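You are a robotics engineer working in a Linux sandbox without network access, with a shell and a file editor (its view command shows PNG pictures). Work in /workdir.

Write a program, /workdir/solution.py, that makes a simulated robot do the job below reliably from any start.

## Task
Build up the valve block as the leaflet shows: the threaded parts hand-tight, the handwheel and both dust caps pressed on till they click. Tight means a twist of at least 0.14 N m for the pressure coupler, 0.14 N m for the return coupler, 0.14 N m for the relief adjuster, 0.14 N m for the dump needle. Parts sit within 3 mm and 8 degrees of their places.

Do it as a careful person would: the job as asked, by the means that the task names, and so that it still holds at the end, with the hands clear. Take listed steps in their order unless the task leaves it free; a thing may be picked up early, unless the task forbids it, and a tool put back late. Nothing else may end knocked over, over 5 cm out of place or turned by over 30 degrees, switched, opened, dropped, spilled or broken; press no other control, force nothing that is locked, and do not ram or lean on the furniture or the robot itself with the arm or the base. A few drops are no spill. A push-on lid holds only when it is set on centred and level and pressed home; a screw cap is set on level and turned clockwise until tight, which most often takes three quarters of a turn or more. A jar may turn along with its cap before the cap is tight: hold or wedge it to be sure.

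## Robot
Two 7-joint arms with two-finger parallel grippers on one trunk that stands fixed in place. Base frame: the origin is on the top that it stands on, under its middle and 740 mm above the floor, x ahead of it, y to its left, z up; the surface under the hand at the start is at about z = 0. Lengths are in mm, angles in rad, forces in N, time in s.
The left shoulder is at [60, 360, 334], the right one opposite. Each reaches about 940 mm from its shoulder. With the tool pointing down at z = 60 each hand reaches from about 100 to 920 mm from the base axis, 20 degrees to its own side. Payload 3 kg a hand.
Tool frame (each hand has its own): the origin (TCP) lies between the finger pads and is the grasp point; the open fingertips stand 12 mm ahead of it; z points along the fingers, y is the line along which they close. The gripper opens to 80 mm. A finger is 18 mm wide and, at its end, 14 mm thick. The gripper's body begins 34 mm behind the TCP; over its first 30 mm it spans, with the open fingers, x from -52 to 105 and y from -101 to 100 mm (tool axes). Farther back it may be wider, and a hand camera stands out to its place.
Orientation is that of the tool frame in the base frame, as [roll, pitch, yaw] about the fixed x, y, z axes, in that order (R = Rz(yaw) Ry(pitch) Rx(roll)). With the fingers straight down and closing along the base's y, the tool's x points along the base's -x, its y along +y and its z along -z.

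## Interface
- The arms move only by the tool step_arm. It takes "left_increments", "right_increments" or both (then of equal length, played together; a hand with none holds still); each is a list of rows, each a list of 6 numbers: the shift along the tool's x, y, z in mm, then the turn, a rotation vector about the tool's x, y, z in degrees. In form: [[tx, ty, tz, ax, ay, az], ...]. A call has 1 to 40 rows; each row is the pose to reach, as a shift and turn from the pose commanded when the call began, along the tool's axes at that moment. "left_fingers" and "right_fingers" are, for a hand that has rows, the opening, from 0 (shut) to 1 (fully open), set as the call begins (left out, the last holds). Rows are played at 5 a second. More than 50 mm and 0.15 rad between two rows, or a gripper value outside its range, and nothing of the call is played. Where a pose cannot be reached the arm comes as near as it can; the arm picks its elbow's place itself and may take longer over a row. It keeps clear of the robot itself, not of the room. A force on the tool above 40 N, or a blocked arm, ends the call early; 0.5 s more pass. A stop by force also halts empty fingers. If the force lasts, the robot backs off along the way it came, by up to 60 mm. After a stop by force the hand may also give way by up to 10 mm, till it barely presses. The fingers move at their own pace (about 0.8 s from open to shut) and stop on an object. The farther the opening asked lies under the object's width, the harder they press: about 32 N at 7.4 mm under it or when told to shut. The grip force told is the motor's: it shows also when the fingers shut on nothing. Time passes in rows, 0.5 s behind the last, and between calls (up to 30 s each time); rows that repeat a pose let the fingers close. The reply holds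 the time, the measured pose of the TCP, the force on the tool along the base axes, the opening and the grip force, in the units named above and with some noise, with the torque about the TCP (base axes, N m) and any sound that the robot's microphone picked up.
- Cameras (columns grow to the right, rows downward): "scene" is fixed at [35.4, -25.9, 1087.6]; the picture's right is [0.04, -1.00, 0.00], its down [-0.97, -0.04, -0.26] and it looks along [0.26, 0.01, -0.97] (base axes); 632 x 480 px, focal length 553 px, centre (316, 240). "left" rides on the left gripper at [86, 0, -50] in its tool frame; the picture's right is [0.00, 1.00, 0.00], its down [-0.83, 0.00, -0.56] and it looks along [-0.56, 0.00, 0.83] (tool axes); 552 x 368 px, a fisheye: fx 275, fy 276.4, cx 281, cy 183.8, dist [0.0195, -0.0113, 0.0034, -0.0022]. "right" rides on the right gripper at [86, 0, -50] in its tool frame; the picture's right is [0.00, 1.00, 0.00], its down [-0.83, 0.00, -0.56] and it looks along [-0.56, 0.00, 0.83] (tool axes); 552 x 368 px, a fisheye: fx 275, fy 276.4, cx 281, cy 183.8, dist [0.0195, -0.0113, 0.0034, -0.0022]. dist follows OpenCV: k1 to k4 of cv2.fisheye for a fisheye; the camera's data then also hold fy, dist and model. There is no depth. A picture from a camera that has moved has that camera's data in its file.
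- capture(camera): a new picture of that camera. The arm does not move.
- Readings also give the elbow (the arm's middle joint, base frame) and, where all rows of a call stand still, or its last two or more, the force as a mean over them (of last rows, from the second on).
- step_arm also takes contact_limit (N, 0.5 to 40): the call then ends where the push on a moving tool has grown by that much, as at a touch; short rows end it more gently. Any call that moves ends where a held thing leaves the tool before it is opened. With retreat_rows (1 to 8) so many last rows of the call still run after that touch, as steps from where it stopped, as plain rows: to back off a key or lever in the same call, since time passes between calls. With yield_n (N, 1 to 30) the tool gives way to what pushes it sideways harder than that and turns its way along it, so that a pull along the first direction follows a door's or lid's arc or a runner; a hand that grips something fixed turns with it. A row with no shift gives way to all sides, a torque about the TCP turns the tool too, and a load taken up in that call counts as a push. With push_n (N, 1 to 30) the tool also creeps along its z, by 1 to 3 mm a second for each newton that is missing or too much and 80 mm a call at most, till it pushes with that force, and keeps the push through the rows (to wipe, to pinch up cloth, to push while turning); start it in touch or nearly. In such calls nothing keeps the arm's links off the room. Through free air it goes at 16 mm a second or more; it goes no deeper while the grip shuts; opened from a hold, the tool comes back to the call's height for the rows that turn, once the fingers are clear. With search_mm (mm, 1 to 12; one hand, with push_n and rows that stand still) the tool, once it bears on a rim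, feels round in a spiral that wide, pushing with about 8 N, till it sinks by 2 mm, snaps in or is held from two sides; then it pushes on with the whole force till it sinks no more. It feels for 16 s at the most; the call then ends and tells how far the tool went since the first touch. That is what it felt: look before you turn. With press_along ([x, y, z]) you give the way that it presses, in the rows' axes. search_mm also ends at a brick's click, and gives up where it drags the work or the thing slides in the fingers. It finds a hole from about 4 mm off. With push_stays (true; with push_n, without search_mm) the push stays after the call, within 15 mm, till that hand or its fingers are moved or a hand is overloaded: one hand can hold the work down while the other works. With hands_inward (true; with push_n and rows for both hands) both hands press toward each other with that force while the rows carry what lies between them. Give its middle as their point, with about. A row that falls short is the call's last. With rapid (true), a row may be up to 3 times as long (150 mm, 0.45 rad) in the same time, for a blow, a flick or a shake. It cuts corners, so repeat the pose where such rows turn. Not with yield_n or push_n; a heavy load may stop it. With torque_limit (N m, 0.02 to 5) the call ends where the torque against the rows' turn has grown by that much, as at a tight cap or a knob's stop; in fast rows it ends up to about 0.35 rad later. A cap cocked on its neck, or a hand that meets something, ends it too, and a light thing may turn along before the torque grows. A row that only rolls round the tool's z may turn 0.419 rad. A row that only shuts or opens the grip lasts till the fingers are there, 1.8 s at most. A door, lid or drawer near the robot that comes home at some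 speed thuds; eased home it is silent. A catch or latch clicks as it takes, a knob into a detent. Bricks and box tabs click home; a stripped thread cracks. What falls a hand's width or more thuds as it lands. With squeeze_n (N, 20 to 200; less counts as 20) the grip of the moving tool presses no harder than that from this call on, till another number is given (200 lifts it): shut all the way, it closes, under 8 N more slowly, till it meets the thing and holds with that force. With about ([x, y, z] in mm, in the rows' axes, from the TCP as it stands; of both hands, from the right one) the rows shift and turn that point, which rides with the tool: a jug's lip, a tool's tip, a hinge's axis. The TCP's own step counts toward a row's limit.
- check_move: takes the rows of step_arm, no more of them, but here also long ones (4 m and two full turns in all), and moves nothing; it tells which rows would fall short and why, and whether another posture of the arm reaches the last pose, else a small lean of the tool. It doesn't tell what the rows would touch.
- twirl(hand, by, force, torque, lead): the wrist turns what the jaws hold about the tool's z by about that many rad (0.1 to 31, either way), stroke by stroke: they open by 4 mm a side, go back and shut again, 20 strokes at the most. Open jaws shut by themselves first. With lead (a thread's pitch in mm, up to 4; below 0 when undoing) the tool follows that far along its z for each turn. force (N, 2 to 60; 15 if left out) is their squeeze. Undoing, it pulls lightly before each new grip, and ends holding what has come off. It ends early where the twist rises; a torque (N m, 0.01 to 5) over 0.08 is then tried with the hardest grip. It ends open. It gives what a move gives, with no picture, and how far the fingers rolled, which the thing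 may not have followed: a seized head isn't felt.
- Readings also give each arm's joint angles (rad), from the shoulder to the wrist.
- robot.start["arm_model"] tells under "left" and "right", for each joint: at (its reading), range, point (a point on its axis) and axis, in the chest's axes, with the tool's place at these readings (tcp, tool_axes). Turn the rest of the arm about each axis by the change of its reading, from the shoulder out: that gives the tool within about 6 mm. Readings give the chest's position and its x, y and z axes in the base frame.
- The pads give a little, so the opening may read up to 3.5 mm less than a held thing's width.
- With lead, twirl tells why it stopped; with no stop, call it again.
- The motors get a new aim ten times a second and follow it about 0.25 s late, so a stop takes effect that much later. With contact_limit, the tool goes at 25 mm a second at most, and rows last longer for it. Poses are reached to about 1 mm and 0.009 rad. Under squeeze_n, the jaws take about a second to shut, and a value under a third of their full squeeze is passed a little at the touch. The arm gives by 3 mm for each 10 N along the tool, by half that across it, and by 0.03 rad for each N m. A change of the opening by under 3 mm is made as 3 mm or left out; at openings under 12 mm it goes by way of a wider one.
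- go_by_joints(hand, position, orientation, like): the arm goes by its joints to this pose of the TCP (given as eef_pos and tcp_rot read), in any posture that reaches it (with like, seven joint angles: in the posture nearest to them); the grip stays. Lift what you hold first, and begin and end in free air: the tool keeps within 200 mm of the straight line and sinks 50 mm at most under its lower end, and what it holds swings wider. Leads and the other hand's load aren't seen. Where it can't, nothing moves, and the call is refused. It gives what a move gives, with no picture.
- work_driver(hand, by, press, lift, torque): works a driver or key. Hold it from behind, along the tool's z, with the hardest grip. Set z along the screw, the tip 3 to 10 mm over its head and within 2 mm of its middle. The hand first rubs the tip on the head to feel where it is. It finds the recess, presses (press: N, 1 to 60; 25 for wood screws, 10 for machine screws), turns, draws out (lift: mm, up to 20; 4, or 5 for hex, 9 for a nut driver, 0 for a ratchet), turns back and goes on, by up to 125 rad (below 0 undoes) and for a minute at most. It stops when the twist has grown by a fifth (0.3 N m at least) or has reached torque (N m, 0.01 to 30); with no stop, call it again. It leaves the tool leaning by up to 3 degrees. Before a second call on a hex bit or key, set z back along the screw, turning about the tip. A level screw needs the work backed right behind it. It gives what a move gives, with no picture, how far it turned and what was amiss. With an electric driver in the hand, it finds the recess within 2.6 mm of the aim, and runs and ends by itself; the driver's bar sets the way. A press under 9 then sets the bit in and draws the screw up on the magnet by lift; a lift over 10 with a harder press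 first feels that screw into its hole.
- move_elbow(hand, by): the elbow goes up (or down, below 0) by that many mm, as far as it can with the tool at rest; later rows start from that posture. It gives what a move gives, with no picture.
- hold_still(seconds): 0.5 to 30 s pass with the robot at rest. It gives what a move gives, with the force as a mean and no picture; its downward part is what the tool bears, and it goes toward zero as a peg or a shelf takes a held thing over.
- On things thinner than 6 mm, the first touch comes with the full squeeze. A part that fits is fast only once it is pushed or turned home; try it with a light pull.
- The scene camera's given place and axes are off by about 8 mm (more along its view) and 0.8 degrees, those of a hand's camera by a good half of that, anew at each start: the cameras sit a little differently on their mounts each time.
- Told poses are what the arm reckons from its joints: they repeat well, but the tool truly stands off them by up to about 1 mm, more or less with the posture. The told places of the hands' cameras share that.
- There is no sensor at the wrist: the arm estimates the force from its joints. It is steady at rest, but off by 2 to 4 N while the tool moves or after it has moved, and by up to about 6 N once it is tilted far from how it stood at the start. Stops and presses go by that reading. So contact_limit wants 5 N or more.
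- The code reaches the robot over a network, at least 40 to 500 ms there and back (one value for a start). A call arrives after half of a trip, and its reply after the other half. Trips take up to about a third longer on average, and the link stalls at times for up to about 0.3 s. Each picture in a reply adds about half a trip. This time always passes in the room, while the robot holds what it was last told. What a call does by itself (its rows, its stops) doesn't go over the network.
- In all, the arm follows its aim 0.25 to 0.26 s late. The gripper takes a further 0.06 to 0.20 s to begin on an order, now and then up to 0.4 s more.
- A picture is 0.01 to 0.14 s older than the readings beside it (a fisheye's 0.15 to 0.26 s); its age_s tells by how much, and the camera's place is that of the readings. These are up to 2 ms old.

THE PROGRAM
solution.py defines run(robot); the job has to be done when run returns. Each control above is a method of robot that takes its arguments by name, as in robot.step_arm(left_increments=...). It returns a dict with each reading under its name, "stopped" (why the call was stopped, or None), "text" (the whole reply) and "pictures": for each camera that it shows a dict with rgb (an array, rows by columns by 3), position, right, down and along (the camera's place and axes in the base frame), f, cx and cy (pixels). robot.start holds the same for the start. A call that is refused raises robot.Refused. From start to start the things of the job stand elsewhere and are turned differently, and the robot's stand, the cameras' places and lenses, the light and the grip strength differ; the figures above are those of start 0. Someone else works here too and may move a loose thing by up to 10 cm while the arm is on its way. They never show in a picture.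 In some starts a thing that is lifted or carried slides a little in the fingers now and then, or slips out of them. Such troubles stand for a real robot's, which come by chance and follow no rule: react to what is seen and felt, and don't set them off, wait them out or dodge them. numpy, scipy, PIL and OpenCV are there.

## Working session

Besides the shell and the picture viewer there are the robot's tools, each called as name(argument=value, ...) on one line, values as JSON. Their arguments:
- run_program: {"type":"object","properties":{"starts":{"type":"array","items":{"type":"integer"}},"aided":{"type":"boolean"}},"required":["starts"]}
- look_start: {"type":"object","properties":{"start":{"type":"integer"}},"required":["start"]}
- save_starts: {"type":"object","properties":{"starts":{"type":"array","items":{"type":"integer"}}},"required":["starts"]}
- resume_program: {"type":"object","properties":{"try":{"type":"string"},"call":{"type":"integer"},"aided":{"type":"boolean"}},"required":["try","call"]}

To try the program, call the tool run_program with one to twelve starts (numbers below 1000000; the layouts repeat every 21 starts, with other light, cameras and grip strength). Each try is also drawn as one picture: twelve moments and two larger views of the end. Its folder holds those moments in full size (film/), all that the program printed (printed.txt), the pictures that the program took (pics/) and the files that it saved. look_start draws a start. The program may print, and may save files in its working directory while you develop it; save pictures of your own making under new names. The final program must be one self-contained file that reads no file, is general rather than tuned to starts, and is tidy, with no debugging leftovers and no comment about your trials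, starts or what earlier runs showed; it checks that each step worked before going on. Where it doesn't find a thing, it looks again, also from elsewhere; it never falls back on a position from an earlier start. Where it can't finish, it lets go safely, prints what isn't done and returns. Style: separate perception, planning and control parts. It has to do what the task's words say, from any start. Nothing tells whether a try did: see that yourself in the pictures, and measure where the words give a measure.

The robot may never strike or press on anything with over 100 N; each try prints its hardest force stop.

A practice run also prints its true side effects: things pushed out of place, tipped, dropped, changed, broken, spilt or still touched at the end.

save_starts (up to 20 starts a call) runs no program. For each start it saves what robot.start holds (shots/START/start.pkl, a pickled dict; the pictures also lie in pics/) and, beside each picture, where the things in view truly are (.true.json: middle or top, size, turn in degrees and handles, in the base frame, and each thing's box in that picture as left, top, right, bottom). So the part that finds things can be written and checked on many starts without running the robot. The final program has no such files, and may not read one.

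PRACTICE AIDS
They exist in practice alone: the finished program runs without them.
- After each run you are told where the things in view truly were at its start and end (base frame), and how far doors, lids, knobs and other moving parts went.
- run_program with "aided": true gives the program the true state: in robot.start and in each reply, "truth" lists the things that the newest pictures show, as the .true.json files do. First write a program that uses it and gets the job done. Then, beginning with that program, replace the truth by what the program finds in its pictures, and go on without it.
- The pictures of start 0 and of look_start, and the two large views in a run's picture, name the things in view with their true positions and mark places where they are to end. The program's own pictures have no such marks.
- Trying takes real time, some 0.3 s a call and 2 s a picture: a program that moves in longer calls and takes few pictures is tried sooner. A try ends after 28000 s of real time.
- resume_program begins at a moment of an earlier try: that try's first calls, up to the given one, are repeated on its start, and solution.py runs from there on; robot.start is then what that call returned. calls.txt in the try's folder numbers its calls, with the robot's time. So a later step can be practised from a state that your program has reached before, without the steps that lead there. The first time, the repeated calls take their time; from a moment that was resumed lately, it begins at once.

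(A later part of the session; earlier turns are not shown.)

```bash
cd /workdir && ls . src dev runs && wc -l src/* dev/* && cat src/00_head.py src/10_parts.py
```

```text
.:
dev
g1.py
g2.py
g3.py
g4.py
layouts.pkl
lib.py
o1.txt
o2.txt
pics
prof.py
runs
sheet.py
shots
show.py
solution.py
src
start0
t1.py
t10.py
t2.py
t3.py
t4.py
t5.py
t6.py
t7.py
t8.py
t9.py
v

dev:
base.py
cam.py
d1.py
d2.py
e1.py
e2.py
e3.py
e4.py
e5.py
e6.py
e7.py
e8.py
e9.py
kin.py
rig0.py

runs:
003_start0
004_start0
005_start0
006_start2
007_start0
008_start0
009_start20
010_start5
011_start0
012_start0
013_start0
013_start10
013_start3
013_start4
013_start7
013_start8
014_start1
014_start10
015_start21
015_start25
015_start29
015_start30
015_start32
015_start33
015_start34
015_start35
015_start36
015_start38
015_start40
015_start41

src:
00_head.py
10_parts.py
20_view.py
40_kin.py
45_plan.py
50_rig.py
  142 src/00_head.py
  181 src/10_parts.py
  138 src/20_view.py
  219 src/40_kin.py
  314 src/45_plan.py
   88 src/50_rig.py
   41 dev/base.py
   34 dev/cam.py
   18 dev/d1.py
   63 dev/d2.py
   21 dev/e1.py
   19 dev/e2.py
   29 dev/e3.py
   14 dev/e4.py
   53 dev/e5.py
   42 dev/e6.py
   38 dev/e7.py
   58 dev/e8.py
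   72 dev/e9.py
   29 dev/kin.py
   65 dev/rig0.py
 1678 total
"""Builds up the valve block as its leaflet shows.

Layout of this file: geometry and the catalogue of parts, perception, planning, control, the job.
Lengths are in mm, in the robot's base frame unless a name says otherwise; angles in degrees,
joint angles in rad.
"""
from dataclasses import dataclass, field

import cv2
import numpy as np
from scipy import ndimage
from scipy.optimize import least_squares
from scipy.sparse.csgraph import dijkstra
from scipy.spatial.transform import Rotation

HANDS = ("left", "right")
UP = np.array([0.0, 0.0, 1.0])
DOWN = np.diag([-1.0, 1.0, -1.0])            # fingers down, hand camera on the robot's side
RANDOM = np.random.default_rng(0)


class Trouble(Exception):
    """A step did not work out; the message says which and how."""


# ======================================================================================
# Geometry
# ======================================================================================

def turn(axis, degrees):
    """The rotation about x, y or z by this angle, or the rotations by these angles."""
    return Rotation.from_rotvec(np.multiply.outer(np.radians(degrees), np.eye(3)["xyz".index(axis)])).as_matrix()


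def unit(v):
    v = np.asarray(v, float)
    return v / np.maximum(np.linalg.norm(v, axis=-1, keepdims=True), 1e-9)


def nearest_rotation(matrix):
    u, _, vt = np.linalg.svd(matrix)
    return u @ vt


def frame_along(axis):
    """A rotation whose third column is this axis, and whose second column is level."""
    side = np.cross(UP, axis)
    side = unit(side) if np.linalg.norm(side) > 1e-4 else np.array([0.0, 1.0, 0.0])
    return np.column_stack([np.cross(side, axis), side, axis])


def angle_between(a, b):
    return float(np.degrees(np.arccos(np.clip(unit(a) @ unit(b), -1, 1))))


@dataclass
class Pose:
    p: np.ndarray
    R: np.ndarray

    def __matmul__(self, other):
        return Pose(self.p + self.R @ other.p, self.R @ other.R)

    def apply(self, points):
        return np.asarray(points, float) @ self.R.T + self.p

    def inverse(self):
        return Pose(-self.R.T @ self.p, self.R.T)

    def shifted(self, by):
        return Pose(self.p + by, self.R)

    @property
    def z(self):
        return self.R[:, 2]


@dataclass
class Solid:
    """A box with rounded upright edges; with the largest rounding it is a cylinder."""
    pose: Pose
    half: tuple
    rounding: float = 0.0

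    def grown(self, by):
        return Solid(self.pose, tuple(half + by for half in self.half), self.rounding + by)


def box(frame, low, high, rounding=0.0):
    low, high = np.array(low, float), np.array(high, float)
    return Solid(Pose(frame.apply((low + high) / 2), frame.R), tuple((high - low) / 2), rounding)


def cylinder(frame, radius, low, high):
    return box(frame, (-radius, -radius, low), (radius, radius, high), radius)


def level(x, y, z=0.0, yaw=0.0):
    return Pose(np.array([x, y, z], float), turn("z", yaw))


def distance_to(solids, points):
    """Signed distance from each point to the nearest of the solids."""
    nearest = np.full(points.shape[:-1], np.inf)
    for solid in solids:
        local = np.abs((points - solid.pose.p) @ solid.pose.R) - solid.half
        x, y, z = local[..., 0] + solid.rounding, local[..., 1] + solid.rounding, local[..., 2]
        flat = np.hypot(np.maximum(x, 0), np.maximum(y, 0)) + np.minimum(np.maximum(x, y), 0) - solid.rounding
        gap = np.hypot(np.maximum(flat, 0), np.maximum(z, 0)) + np.minimum(np.maximum(flat, z), 0)
        nearest = np.minimum(nearest, gap)
    return nearest


def first_hit(solids, origin, rays):
    """How far each unit ray goes till it meets one of the solids, and which one it meets."""
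    depth, which = np.full(rays.shape[:-1], np.inf), np.full(rays.shape[:-1], -1)
    for index, solid in enumerate(solids):
        start, way = (origin - solid.pose.p) @ solid.pose.R, rays @ solid.pose.R + 1e-12
        a, b = (-start - solid.half) / way, (-start + solid.half) / way
        enter, leave = np.minimum(a, b), np.maximum(a, b)
        enter = np.maximum(np.maximum(enter[..., 0], enter[..., 1]), enter[..., 2])
        leave = np.minimum(np.minimum(leave[..., 0], leave[..., 1]), leave[..., 2])
        if solid.rounding == solid.half[0]:
            flat = way[..., 0] ** 2 + way[..., 1] ** 2
            middle = -(way[..., 0] * start[..., 0] + way[..., 1] * start[..., 1]) / flat
            outside = start[..., 0] ** 2 + start[..., 1] ** 2 - solid.rounding ** 2
            chord = np.sqrt(np.maximum(middle ** 2 - outside / flat, 0))
            enter, leave = np.maximum(enter, middle - chord), np.minimum(leave, middle + chord)
        met = (enter < leave) & (enter > 0) & (enter < depth)
        depth[met], which[met] = enter[met], index
    return depth, which


def in_sight(solids, eye, points):
    """Which points have none of the solids between them and the eye."""
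    towards = points - eye
    return first_hit(solids, eye, unit(towards))[0] > np.linalg.norm(towards, axis=-1) - 1.5


def grid(*axes):
    """All combinations of the values along each axis, one to a row."""
    return np.stack(np.meshgrid(*axes, indexing="ij"), -1).reshape(-1, len(axes)).astype(float)


# ======================================================================================
# The catalogue: parts, fixtures and the leaflet's steps
# ======================================================================================

@dataclass(frozen=True, eq=False)
class Kind:
    """A sort of part: a stack of round bands from its foot up, each as (top, radius, finish)."""
    name: str
    bands: tuple
    grip: float                              # the height at which the fingers take it best
    hexagon: int = -1                        # the band that is six-sided; its radius is to the flats
    lean: float = 0.0                        # when it lies, its top end sinks by this angle
    top_spot: tuple = None                   # radius and finish of a disc on its top face
    foot_spot: tuple = None
    reversible: bool = False                 # both its ends are alike

    @property
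    def height(self):
        return self.bands[-1][0]

    @property
    def radius(self):
        return max(radius for _, _, radius in self.sections())

    def sections(self):
        """Bottom, top and outermost radius of each band."""
        bottoms = [0] + [band[0] for band in self.bands]
        return [(bottom, top, radius / np.cos(np.pi / 6) if index == self.hexagon else radius)
                for index, (bottom, (top, radius, _)) in enumerate(zip(bottoms, self.bands))]

    def radius_at(self, heights):
        tops, radii = np.array([band[:2] for band in self.bands]).T
        return radii[np.minimum(np.searchsorted(tops, heights), len(tops) - 1)]

    def resting(self, floor_point, yaw, tilt):
        """Its pose when it rests with its middle over this point, tilted so far towards this yaw."""
        R = turn("z", yaw) @ turn("y", tilt)
        ends = np.array([section[:2] for section in self.sections()]) - self.height / 2
        depth = (np.array([[band[1]] for band in self.bands]) * np.hypot(*R[:2, 2]) - ends * R[2, 2]).max()
        return Pose(floor_point + depth * UP - R[:, 2] * self.height / 2, R)


CHECK_POPPET = Kind("check poppet", ((2, 5, "mirror"), (12, 7, "mirror"), (42, 3.5, "steel")), 36, lean=7)
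RELIEF_POPPET = Kind("relief poppet", ((2, 6, "brass"), (12, 8.5, "brass"), (42, 4.5, "brass")), 36, lean=8)
CHECK_SPRING = Kind("check spring", ((32, 6.8, "coil"),), 26, reversible=True)
RELIEF_SPRING = Kind("relief spring", ((32, 8.3, "red coil"),), 26, reversible=True)
PRESSURE_COUPLER = Kind("pressure coupler", ((9, 10, "brass"), (24, 13.5, "brass"), (32, 12, "brass"),
                                             (56, 15, "brass"), (66, 12, "steel")), 46, hexagon=1)
RETURN_COUPLER = Kind("return coupler", ((9, 10, "steel"), (24, 13.5, "mirror"), (37, 12, "mirror"),
                                         (56, 9, "mirror")), 39, hexagon=1, lean=7)
ADJUSTER = Kind("relief adjuster", ((9, 11.5, "black"), (38, 16, "black")), 34)
NEEDLE = Kind("dump needle", ((7, 2.5, "mirror"), (17, 9, "steel"), (32, 12, "mirror"), (44, 8, "mirror"),
                              (56, 5, "steel")), 35, hexagon=2)
WHEEL = Kind("dump handwheel", ((17, 20, "yellow"),), 15)
RED_CAP = Kind("pressure dust cap", ((18, 15.2, "red"),), 15)
BLUE_CAP = Kind("return dust cap", ((19, 12.5, "blue"), (23, 13.3, "blue")), 17)

PORTS = {"P": (28, 36, 10.4), "T": (28, -36, 10.4), "RELIEF": (-28, 36, 12), "DUMP": (-28, -36, 9.6)}


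@dataclass(frozen=True)
class Step:
    """A part to be fitted: its foot is brought down to `entry`, and ends at the height `home`."""
    kind: Kind
    port: str
    fastening: str
    entry: float
    home: float

    def __str__(self):
        return f"{self.kind.name} at {self.port}"


STEPS = (
    Step(CHECK_POPPET, "P", "none", 38, 30), Step(CHECK_POPPET, "T", "none", 38, 30),
    Step(RELIEF_POPPET, "RELIEF", "none", 38, 30),
    Step(CHECK_SPRING, "P", "none", 48, 42), Step(CHECK_SPRING, "T", "none", 48, 42),
    Step(RELIEF_SPRING, "RELIEF", "none", 48, 42),
    Step(PRESSURE_COUPLER, "P", "screw", 56, 50.5), Step(RETURN_COUPLER, "T", "screw", 56, 50.5),
    Step(ADJUSTER, "RELIEF", "screw", 56, 51), Step(NEEDLE, "DUMP", "screw", 47, 42),
    Step(WHEEL, "DUMP", "press", 88, 86),
    Step(RED_CAP, "P", "press", 106, 104), Step(BLUE_CAP, "T", "press", 90, 88),
)
KINDS = tuple(dict.fromkeys(step.kind for step in STEPS))
TIGHT = 0.25                                 # N m; safely over the 0.14 that the leaflet asks for
THREAD_PITCH = 1.5


@dataclass(frozen=True, eq=False)
class Fixture:
    """A box that stands on the bench, with holes (x, y, radius) in its top."""
    name: str
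    size: tuple                              # half its length, half its width, its height
    corner: float
    holes: tuple


BLOCK = Fixture("valve block", (57.5, 72.5, 60), 6, tuple(PORTS.values()))
POPPET_BOARD = Fixture("poppet board", (55, 85, 20), 10,
                       tuple((x, y, r) for x in (28, -28) for y, r in ((55, 7.7), (0, 7.7), (-55, 9.2))))
COUPLER_BOARD = Fixture("coupler board", (62, 75, 24), 10,
                        ((32, 38, 10.7), (32, -38, 10.7), (-32, 38, 12.2), (-32, -38, 9.7)))
FIXTURES = (BLOCK, POPPET_BOARD, COUPLER_BOARD)
LEAFLET_WIDTH, LEAFLET_HEIGHT, LEAFLET_LEAN = 420, 297, 27
WORK_AREA = ((-20, 620), (-740, 740))        # the part of the bench that the hands can serve
LOOSE_HEIGHT = 78                            # no loose part stands taller than this


@dataclass(eq=False)
class Item:
    """A part as it was seen: the pose of its foot, with z along the part."""
    kind: Kind
    pose: Pose
    match: float = 1.0

    @property
    def centre(self):
        return self.pose.apply((0, 0, self.kind.height / 2))

    @property
    def tilt(self):
        return angle_between(self.pose.z, UP)

    def reversed(self):
        return Item(self.kind, self.pose @ Pose(self.kind.height * UP, turn("y", 180)), self.match)

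    def solids(self):
        return [cylinder(self.pose, radius, bottom, top) for bottom, top, radius in self.kind.sections()]

    def hull(self):
        return cylinder(self.pose, self.kind.radius, 0, self.kind.height)


@dataclass
class Bench:
    """What is known of the things on the bench."""
    places: dict = field(default_factory=dict)
    leaflet: Pose = None                     # the middle of its lower edge, x pointing behind it
    loose: list = field(default_factory=list)
    fitted: list = field(default_factory=list)

    def seat(self, step, height):
        return self.places[BLOCK] @ level(*PORTS[step.port][:2], height)

    def mouth(self, step):
        """The height of the topmost thing at a step's port."""
        port = self.seat(step, 0).p[:2]
        return max([BLOCK.size[2]] + [item.pose.p[2] + item.kind.height for item in self.fitted
                                      if np.linalg.norm(item.pose.p[:2] - port) < 10])

    def bodies(self):
        """The block, the boards and the block's base plate."""
        solids = [box(pose, (-f.size[0], -f.size[1], 0), f.size, f.corner) for f, pose in self.places.items()]
        return solids + [box(self.places[BLOCK], (-72.5, -112.5, 0), (72.5, 112.5, 10))]

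    def hardware(self):
        """The clamps and bolts that hold the block."""
        block = self.places[BLOCK]
        return ([box(block, (-14, -94, 10), (14, 94, 37))]
                + [cylinder(block @ level(x, y), 8, 10, 17) for x, y in grid((-63.5, 63.5), (-103.5, 103.5))])

    def stand(self, margin=0.0):
        """The leaflet and its stand."""
        face, side = Pose(self.leaflet.p, self.leaflet.R @ turn("y", LEAFLET_LEAN)), LEAFLET_WIDTH / 2 + margin
        return [box(face, (-margin, -side, -20), (60, side, LEAFLET_HEIGHT + margin)),
                box(self.leaflet, (60, -side, 0), (195 + margin, side, 120))]

    def obstacles(self, without=None):
        if self.leaflet is None:
            return [box(level(0, 0), (-500, -1500, 0), (1500, 1500, LEAFLET_HEIGHT))]
        return (self.bodies() + self.hardware() + self.stand(8)
                + [item.hull() for item in self.loose if item is not without]
                + [solid for item in self.fitted if item is not without for solid in item.solids()
                   if solid.pose.p[2] + solid.half[2] > BLOCK.size[2]])

    def floor(self, points):
        """The height of what a part would stand on at these places."""
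        above = np.c_[points[:, :2], np.full(len(points), 100.0)]
        return 100 - np.minimum(first_hit(self.bodies(), above, np.tile(-UP, (len(points), 1)))[0], 100)
```

```bash
cd /workdir && cat src/40_kin.py src/50_rig.py
```

```text
# ======================================================================================
# Planning: the robot's body
# ======================================================================================

def rod(start, end, radius, count):
    """A row of spheres, each as x, y, z, radius."""
    return np.c_[np.linspace(start, end, count), np.full(count, radius)]


LINK_A = (0, 0, 0, 82.5, -82.5, 0, 88)       # modified Denavit-Hartenberg figures of an arm
LINK_D = (0, 0, 316, 0, 384, 0, 0)
LINK_TWIST = (0, -90, 90, 90, -90, 90, 90)
JOINT_SIGN = {"left": (-1, 1, -1, -1, -1, -1, -1), "right": (1, 1, 1, -1, 1, -1, 1)}
JOINT_ZERO = (0, 0, 0, 0, 0, np.pi, 0)
TOOL_LENGTH = 207.0
LINK_SPHERES = (
    np.r_[rod((0, -75, 0), (0, -30, 0), 58, 2), rod((0, -15, -65), (0, 0, -170), 58, 3)],
    np.r_[rod((0, 0, 30), (0, 0, 75), 58, 2), rod((0, -65, 15), (0, -170, 0), 58, 3)],
    np.r_[rod((0, 0, -110), (30, 10, -50), 58, 2), rod((82, 20, 0), (82, 60, 0), 55, 2)],
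    np.r_[rod((0, 0, 20), (0, 0, 60), 55, 2), rod((-50, 50, 10), (-82, 95, 0), 58, 2)],
    np.r_[rod((0, 0, -230), (0, 35, -185), 56, 2), rod((0, 75, -145), (0, 95, -55), 36, 4),
          rod((0, 45, 0), (0, 80, 0), 52, 2)],
    np.r_[[(0, 0, 0, 50)], rod((85, -10, 0), (85, 38, 0), 48, 2)],
    rod((0, 0, 45), (0, 0, 72), 47, 2),
)
HAND_SPHERES = np.r_[
    rod((0, -86, -50), (0, 86, -50), 17, 11), rod((0, -80, -68), (0, 80, -68), 24, 8),
    rod((0, -78, -88), (0, 78, -88), 25, 7), rod((-38, 0, -57), (-38, 0, -74), 19, 2),
    rod((0, -65, -130), (0, 65, -130), 28, 2), rod((35, 0, -92), (72, 0, -74), 9, 4),
    rod((93, -7, -62), (93, 7, -62), 20, 2)]
FINGER_SPHERES = np.r_[grid((-5, 0, 5), (4, 10), (8, 2), (4,)), grid((-3, 3), (7,), (-5,), (7,)),
                       [(0, 14, -14, 10), (0, 18, -27, 11)]]
PAD_X, PAD_Z = (-8.5, 8.5), (-5.0, 11.0)     # where the pads bear, in the tool frame
CAMERA = Pose(np.array([86.0, 0.0, -50.0]), turn("y", -34) @ turn("z", 90))
ARM_MARGIN, HAND_MARGIN = 8.0, 3.0
OWN_BODY_MARGIN = 22.0                       # the arms refuse to come much nearer to the robot itself


def gripper_spheres(width):
    """The hand and its fingers at this opening, in the tool frame."""
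    finger = FINGER_SPHERES + (0, width / 2, 0, 0)
    return np.r_[HAND_SPHERES + (0, 0, 0, HAND_MARGIN), finger, finger * (1, -1, 1, 1)]


class Chain:
    """Kinematics of one arm, for many postures at once."""

    def __init__(self, hand, start):
        model = start["arm_model"][hand]
        self.sign = np.array(JOINT_SIGN[hand])
        self.low, self.high = np.array(model["range"]).T
        self.shoulder = np.array(model["point"][0]) + start["chest position"]
        self.twists = [turn("x", twist) for twist in LINK_TWIST]
        self.tool_turn = np.eye(3)
        self.tool_turn = self.frames([model["at"]])[1][0, 7].T @ nearest_rotation(np.array(model["tool_axes"]).T)

    def frames(self, postures):
        """Origins and axes of the seven links and of the tool."""
        angles = np.asarray(postures, float) * self.sign + JOINT_ZERO
        count = len(angles)
        origins, axes = np.empty((count, 8, 3)), np.empty((count, 8, 3, 3))
        p, R = np.tile(self.shoulder, (count, 1)), np.tile(np.eye(3), (count, 1, 1))
        for j in range(7):
            R = (R.reshape(-1, 3) @ self.twists[j]).reshape(-1, 3, 3)
            p = p + LINK_A[j] * R[..., 0] + LINK_D[j] * R[..., 2]
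            c, s = np.cos(angles[:, j, None]), np.sin(angles[:, j, None])
            R = np.stack([c * R[..., 0] + s * R[..., 1], c * R[..., 1] - s * R[..., 0], R[..., 2]], -1)
            origins[:, j], axes[:, j] = p, R
        origins[:, 7], axes[:, 7] = p + TOOL_LENGTH * R[..., 2], R @ self.tool_turn
        return origins, axes

    def tool(self, posture):
        origins, axes = self.frames([posture])
        return Pose(origins[0, 7], axes[0, 7])

    def spheres(self, postures, tool_spheres):
        """Centres (per posture), radii and link numbers of the spheres that cover arm and tool."""
        origins, axes = self.frames(postures)
        groups = [s + (0, 0, 0, ARM_MARGIN) for s in LINK_SPHERES] + [tool_spheres]
        centres = [origins[:, j, None] + s[:, :3] @ axes[:, j].transpose(0, 2, 1) for j, s in enumerate(groups)]
        links = np.concatenate([np.full(len(s), j) for j, s in enumerate(groups)])
        return np.concatenate(centres, 1), np.concatenate(groups)[:, 3], links

    def room(self, postures):
        """How far the joint nearest to its end is from it."""
        return np.minimum(postures - self.low, self.high - postures).min(-1)

    def solve(self, p, R, seeds, steps=40, centring=0.3):
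        """Postures near the seeds that bring the tool to these poses, and which of them do."""
        q = np.array(seeds, float)
        low, high = self.low + 0.03, self.high - 0.03
        for step in range(steps):
            origins, axes = self.frames(q)
            miss = np.c_[(p - origins[:, 7]) / 300,
                         Rotation.from_matrix(R @ axes[:, 7].transpose(0, 2, 1)).as_rotvec()]
            pivots = axes[:, :7, :, 2] * self.sign[:, None]
            jacobian = np.concatenate([np.cross(pivots, origins[:, 7:] - origins[:, :7]) / 300, pivots], 2)
            urge = np.clip(low + 0.5 - q, 0, None) - np.clip(q - high + 0.5, 0, None)
            urge *= centring * (step < steps - 6)
            free = np.ones_like(q)
            for _ in range(2):
                jt = jacobian * free[..., None]
                j = jt.transpose(0, 2, 1)
                pull = np.linalg.solve(j @ jt + 1e-3 * np.eye(6), miss[..., None] - j @ urge[..., None])
                change = urge * free + (jt @ pull)[..., 0]
                free *= ~(((q <= low) & (change < 0)) | ((q >= high) & (change > 0)))
            change *= np.minimum(1, 0.5 / (np.abs(change).max(1, keepdims=True) + 1e-9))
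            q = np.clip(q + change, low, high)
        return q, np.linalg.norm(miss, axis=1) < 0.003

    def seeds(self, points):
        """Random postures that face these points roughly, elbow up."""
        towards = np.asarray(points) - self.shoulder
        count = len(towards)
        q = RANDOM.uniform((-0.7, -0.3, -0.7, 1.8, -2.6, -0.2, -3.3), (0.7, 0.8, 0.7, 2.9, 2.6, 1.3, 1.8), (count, 7))
        q[:, 0] += self.sign[0] * np.arctan2(towards[:, 1], towards[:, 0])
        q[:, 4] *= RANDOM.choice([0.2, 1.0], count)
        return np.clip(q, self.low + 0.1, self.high - 0.1)


def foot_solids(shoulder):
    """The fixed foot of an arm."""
    foot = level(shoulder[0], shoulder[1])
    return [cylinder(foot, 73, 0, 45), cylinder(foot, 66, 0, 90), cylinder(foot, 59, 0, 145),
            box(foot, (-155, -97, 0), (25, 97, 16), 25), box(foot, (-145, -76, 0), (10, 76, 80), 25),
            box(foot, (-105, -62, 0), (0, 62, 120), 25)]


def mast_solids():
    """The camera mast between the arms."""
    foot = level(8, 0)
    return [cylinder(foot, 52, 0, 52), cylinder(foot, 40, 0, 100), box(foot, (-105, -28, 96), (72, 28, 117)),
            cylinder(Pose(foot.p + 117 * UP, turn("y", -13)), 18, 0, 900)]


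class Space:
    """Where one arm may be: clear of the bench, the solids, the other arm and itself."""

    def __init__(self, chain, tool_spheres, solids, other_arm):
        self.chain, self.tool_spheres, self.solids, self.other_arm = chain, tool_spheres, solids, other_arm

    def tool_gaps(self, p, R):
        """How far each of the tool's spheres is from everything, for each of these tool poses."""
        return self._gaps(p[:, None] + self.tool_spheres[:, :3] @ R.transpose(0, 2, 1), self.tool_spheres[:, 3])

    def clearance(self, postures, tool=True):
        """The smallest gap in each posture; without `tool`, its gaps to the solids are left out."""
        centres, radii, links = self.chain.spheres(postures, self.tool_spheres)
        outer, wrist, inner = links >= 2, links >= 4, links <= 1
        checked = outer & (tool | (links < 7))
        forearm = np.flatnonzero(links == 4)[:5]
        other, other_radii = self.other_arm
        return np.min([
            self._gaps(centres[:, checked], radii[checked]).min(1),
            self._between(centres[:, wrist], radii[wrist], centres[:, inner], radii[inner] + 12),
            self._between(centres[:, links == 7], radii[links == 7], centres[:, forearm], radii[forearm] - 20),
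            self._between(centres[:, outer], radii[outer], other[None], other_radii + OWN_BODY_MARGIN)], 0)

    def _gaps(self, centres, radii):
        """Gaps of these spheres; those over 40 mm count as 40."""
        gaps = np.minimum(np.minimum(centres[..., 0] + 330, 1000 - np.abs(centres[..., 1])), centres[..., 2])
        gaps, flat = np.minimum(gaps - radii, 40).ravel(), centres.reshape(-1, 3)
        radii = np.broadcast_to(radii, centres.shape[:-1]).ravel()
        x, y, z = np.ascontiguousarray(flat.T)
        for solid in self.solids:
            extent, middle = np.abs(solid.pose.R) @ solid.half + 40, solid.pose.p
            near = np.flatnonzero(np.abs(z - middle[2]) - radii < extent[2])
            near = near[(np.abs(x[near] - middle[0]) - radii[near] < extent[0])
                        & (np.abs(y[near] - middle[1]) - radii[near] < extent[1])]
            if len(near):
                gaps[near] = np.minimum(gaps[near], distance_to([solid], flat[near]) - radii[near])
        return gaps.reshape(centres.shape[:-1])

    @staticmethod
    def _between(a, a_radii, b, b_radii):
        squares = (a * a).sum(-1)[:, :, None] + (b * b).sum(-1)[:, None] - 2 * a @ b.transpose(0, 2, 1)
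        return (np.sqrt(np.maximum(squares, 0)) - a_radii[:, None] - b_radii).min((1, 2))

    def route(self, start, goal, margin):
        """Postures from start to goal with straight, clear joint moves between them, or None."""
        ends = np.array([start, goal])
        end_gaps = np.minimum(self.clearance(ends) - 1, margin)

        def needed(postures):
            away = np.abs(postures[:, None] - ends).max(-1)
            return np.minimum((end_gaps + 40 * away).min(1), margin)

        def clear(a, b):
            postures = np.linspace(a, b, int(np.abs(b - a).max() / 0.035) + 2)
            return (self.clearance(postures) >= needed(postures)).all()

        if clear(start, goal):
            return [goal]
        for count, spread in ((150, 0.35), (400, 0.7)):
            along = np.clip(RANDOM.uniform(-0.3, 1.3, (count, 1)), 0, 1)
            nodes = start + along * (goal - start) + RANDOM.normal(0, spread, (count, 7)) * RANDOM.random((count, 1))
            nodes = np.clip(nodes, self.chain.low + 0.06, self.chain.high - 0.06)
            nodes = np.r_[ends, nodes[self.clearance(nodes) >= needed(nodes)]]
            cost = np.linalg.norm((nodes[:, None] - nodes) * (1, 1.3, 1, 1, 0.6, 0.6, 0.4), axis=2) + 0.2
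            checked = set()
            for _ in range(120):
                before = dijkstra(cost, indices=0, return_predecessors=True)[1]
                if before[1] < 0:
                    break
                path = [1]
                while path[0] != 0:
                    path.insert(0, before[path[0]])
                for a, b in zip(path, path[1:]):
                    if (a, b) not in checked and not clear(nodes[a], nodes[b]):
                        cost[a, b] = cost[b, a] = 0
                        break
                    checked.add((a, b))
                else:
                    return list(nodes[path[1:]])
        return None




# ======================================================================================
# Control: the robot's moves and readings
# ======================================================================================

class Slipped(Trouble):
    """The part that was held has left the fingers."""


class Rig:
    """The robot's controls, in terms of poses in the base frame."""

    def __init__(self, robot):
        self.robot, self.reply = robot, robot.start
        self.chains = {hand: Chain(hand, robot.start) for hand in HANDS}
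        self.mast = mast_solids()
        self.feet = [solid for hand in HANDS for solid in foot_solids(self.chains[hand].shoulder)]

    def outline(self):
        """The parts of the robot that never move out of a camera's way."""
        return self.mast + self.feet + [cylinder(level(*chain.shoulder[:2]), 65, 140, 400) for chain in self.chains.values()]

    def pose(self, hand):
        return Pose(np.array(self.reply[f"{hand}_eef_pos"], float),
                    Rotation.from_euler("xyz", self.reply[f"{hand}_tcp_rot"]).as_matrix())

    def posture(self, hand):
        return np.array(self.reply[f"{hand}_joint angles"], float)

    def width(self, hand):
        return self.reply[f"{hand}_width"]

    def order(self, control, **arguments):
        """Give one order. Returns why it was stopped, or an empty text."""
        try:
            self.reply = getattr(self.robot, control)(**arguments)
        except self.robot.Refused as refusal:
            raise Trouble(f"the robot refused: {refusal}") from None
        stop = self.reply["stopped"] or ""
        if "left the tool" in stop:
            raise Slipped("the part slipped out of the fingers")
        return stop

    def travel(self, hand, space, posture):
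        """Go to a posture by the joints, round whatever is in the way."""
        trouble = Trouble("found no clear way for the arm")
        for margin, stride in ((15, 1.6), (15, 0.6), (25, 0.6), (6, 0.6)):
            try:
                route = space.route(self.posture(hand), posture, margin)
                for waypoint in route or ():
                    self._stride(hand, waypoint, stride)
                if route:
                    return
            except Slipped:
                raise
            except Trouble as error:
                trouble = error
        raise trouble

    def _stride(self, hand, goal, stride):
        start = self.posture(hand)
        for posture in np.linspace(start, goal, int(np.abs(goal - start).max() / stride) + 2)[1:]:
            tool = self.chains[hand].tool(posture)
            stop = self.order("go_by_joints", hand=hand, position=tool.p.tolist(), like=posture.tolist(),
                              orientation=Rotation.from_matrix(tool.R).as_euler("xyz").tolist())
            if stop:
                raise Trouble(stop)

    def glide(self, hand, goal, pace=15.0, opening=None, **options):
        """Move the tool straight to a pose, by `pace` mm a row. Returns why it stopped short, if it did."""
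        move = self.pose(hand).inverse() @ goal
        whole = np.r_[move.p, Rotation.from_matrix(move.R).as_rotvec(degrees=True)]
        count = 1 + int(max(np.linalg.norm(whole[:3]) / pace, np.linalg.norm(whole[3:5]) / 6, abs(whole[5]) / 8))
        return self._rows(hand, np.outer(np.linspace(0, 1, min(count, 40) + 1)[1:], whole), opening, **options)

    def stay(self, hand, rows, opening=None, **options):
        """Keep the tool's aim for some rows, while the fingers move or it presses."""
        return self._rows(hand, np.zeros((rows, 6)), opening, **options)

    def _rows(self, hand, rows, opening, **options):
        if opening is not None:
            options[f"{hand}_fingers"] = float(np.clip(opening / 80, 0, 1))
        return self.order("step_arm", **{f"{hand}_increments": rows.tolist()}, **options)

    def picture(self, hand):
        self.order("hold_still", seconds=0.5)
        return self.robot.capture(camera=hand)["pictures"][hand]
```

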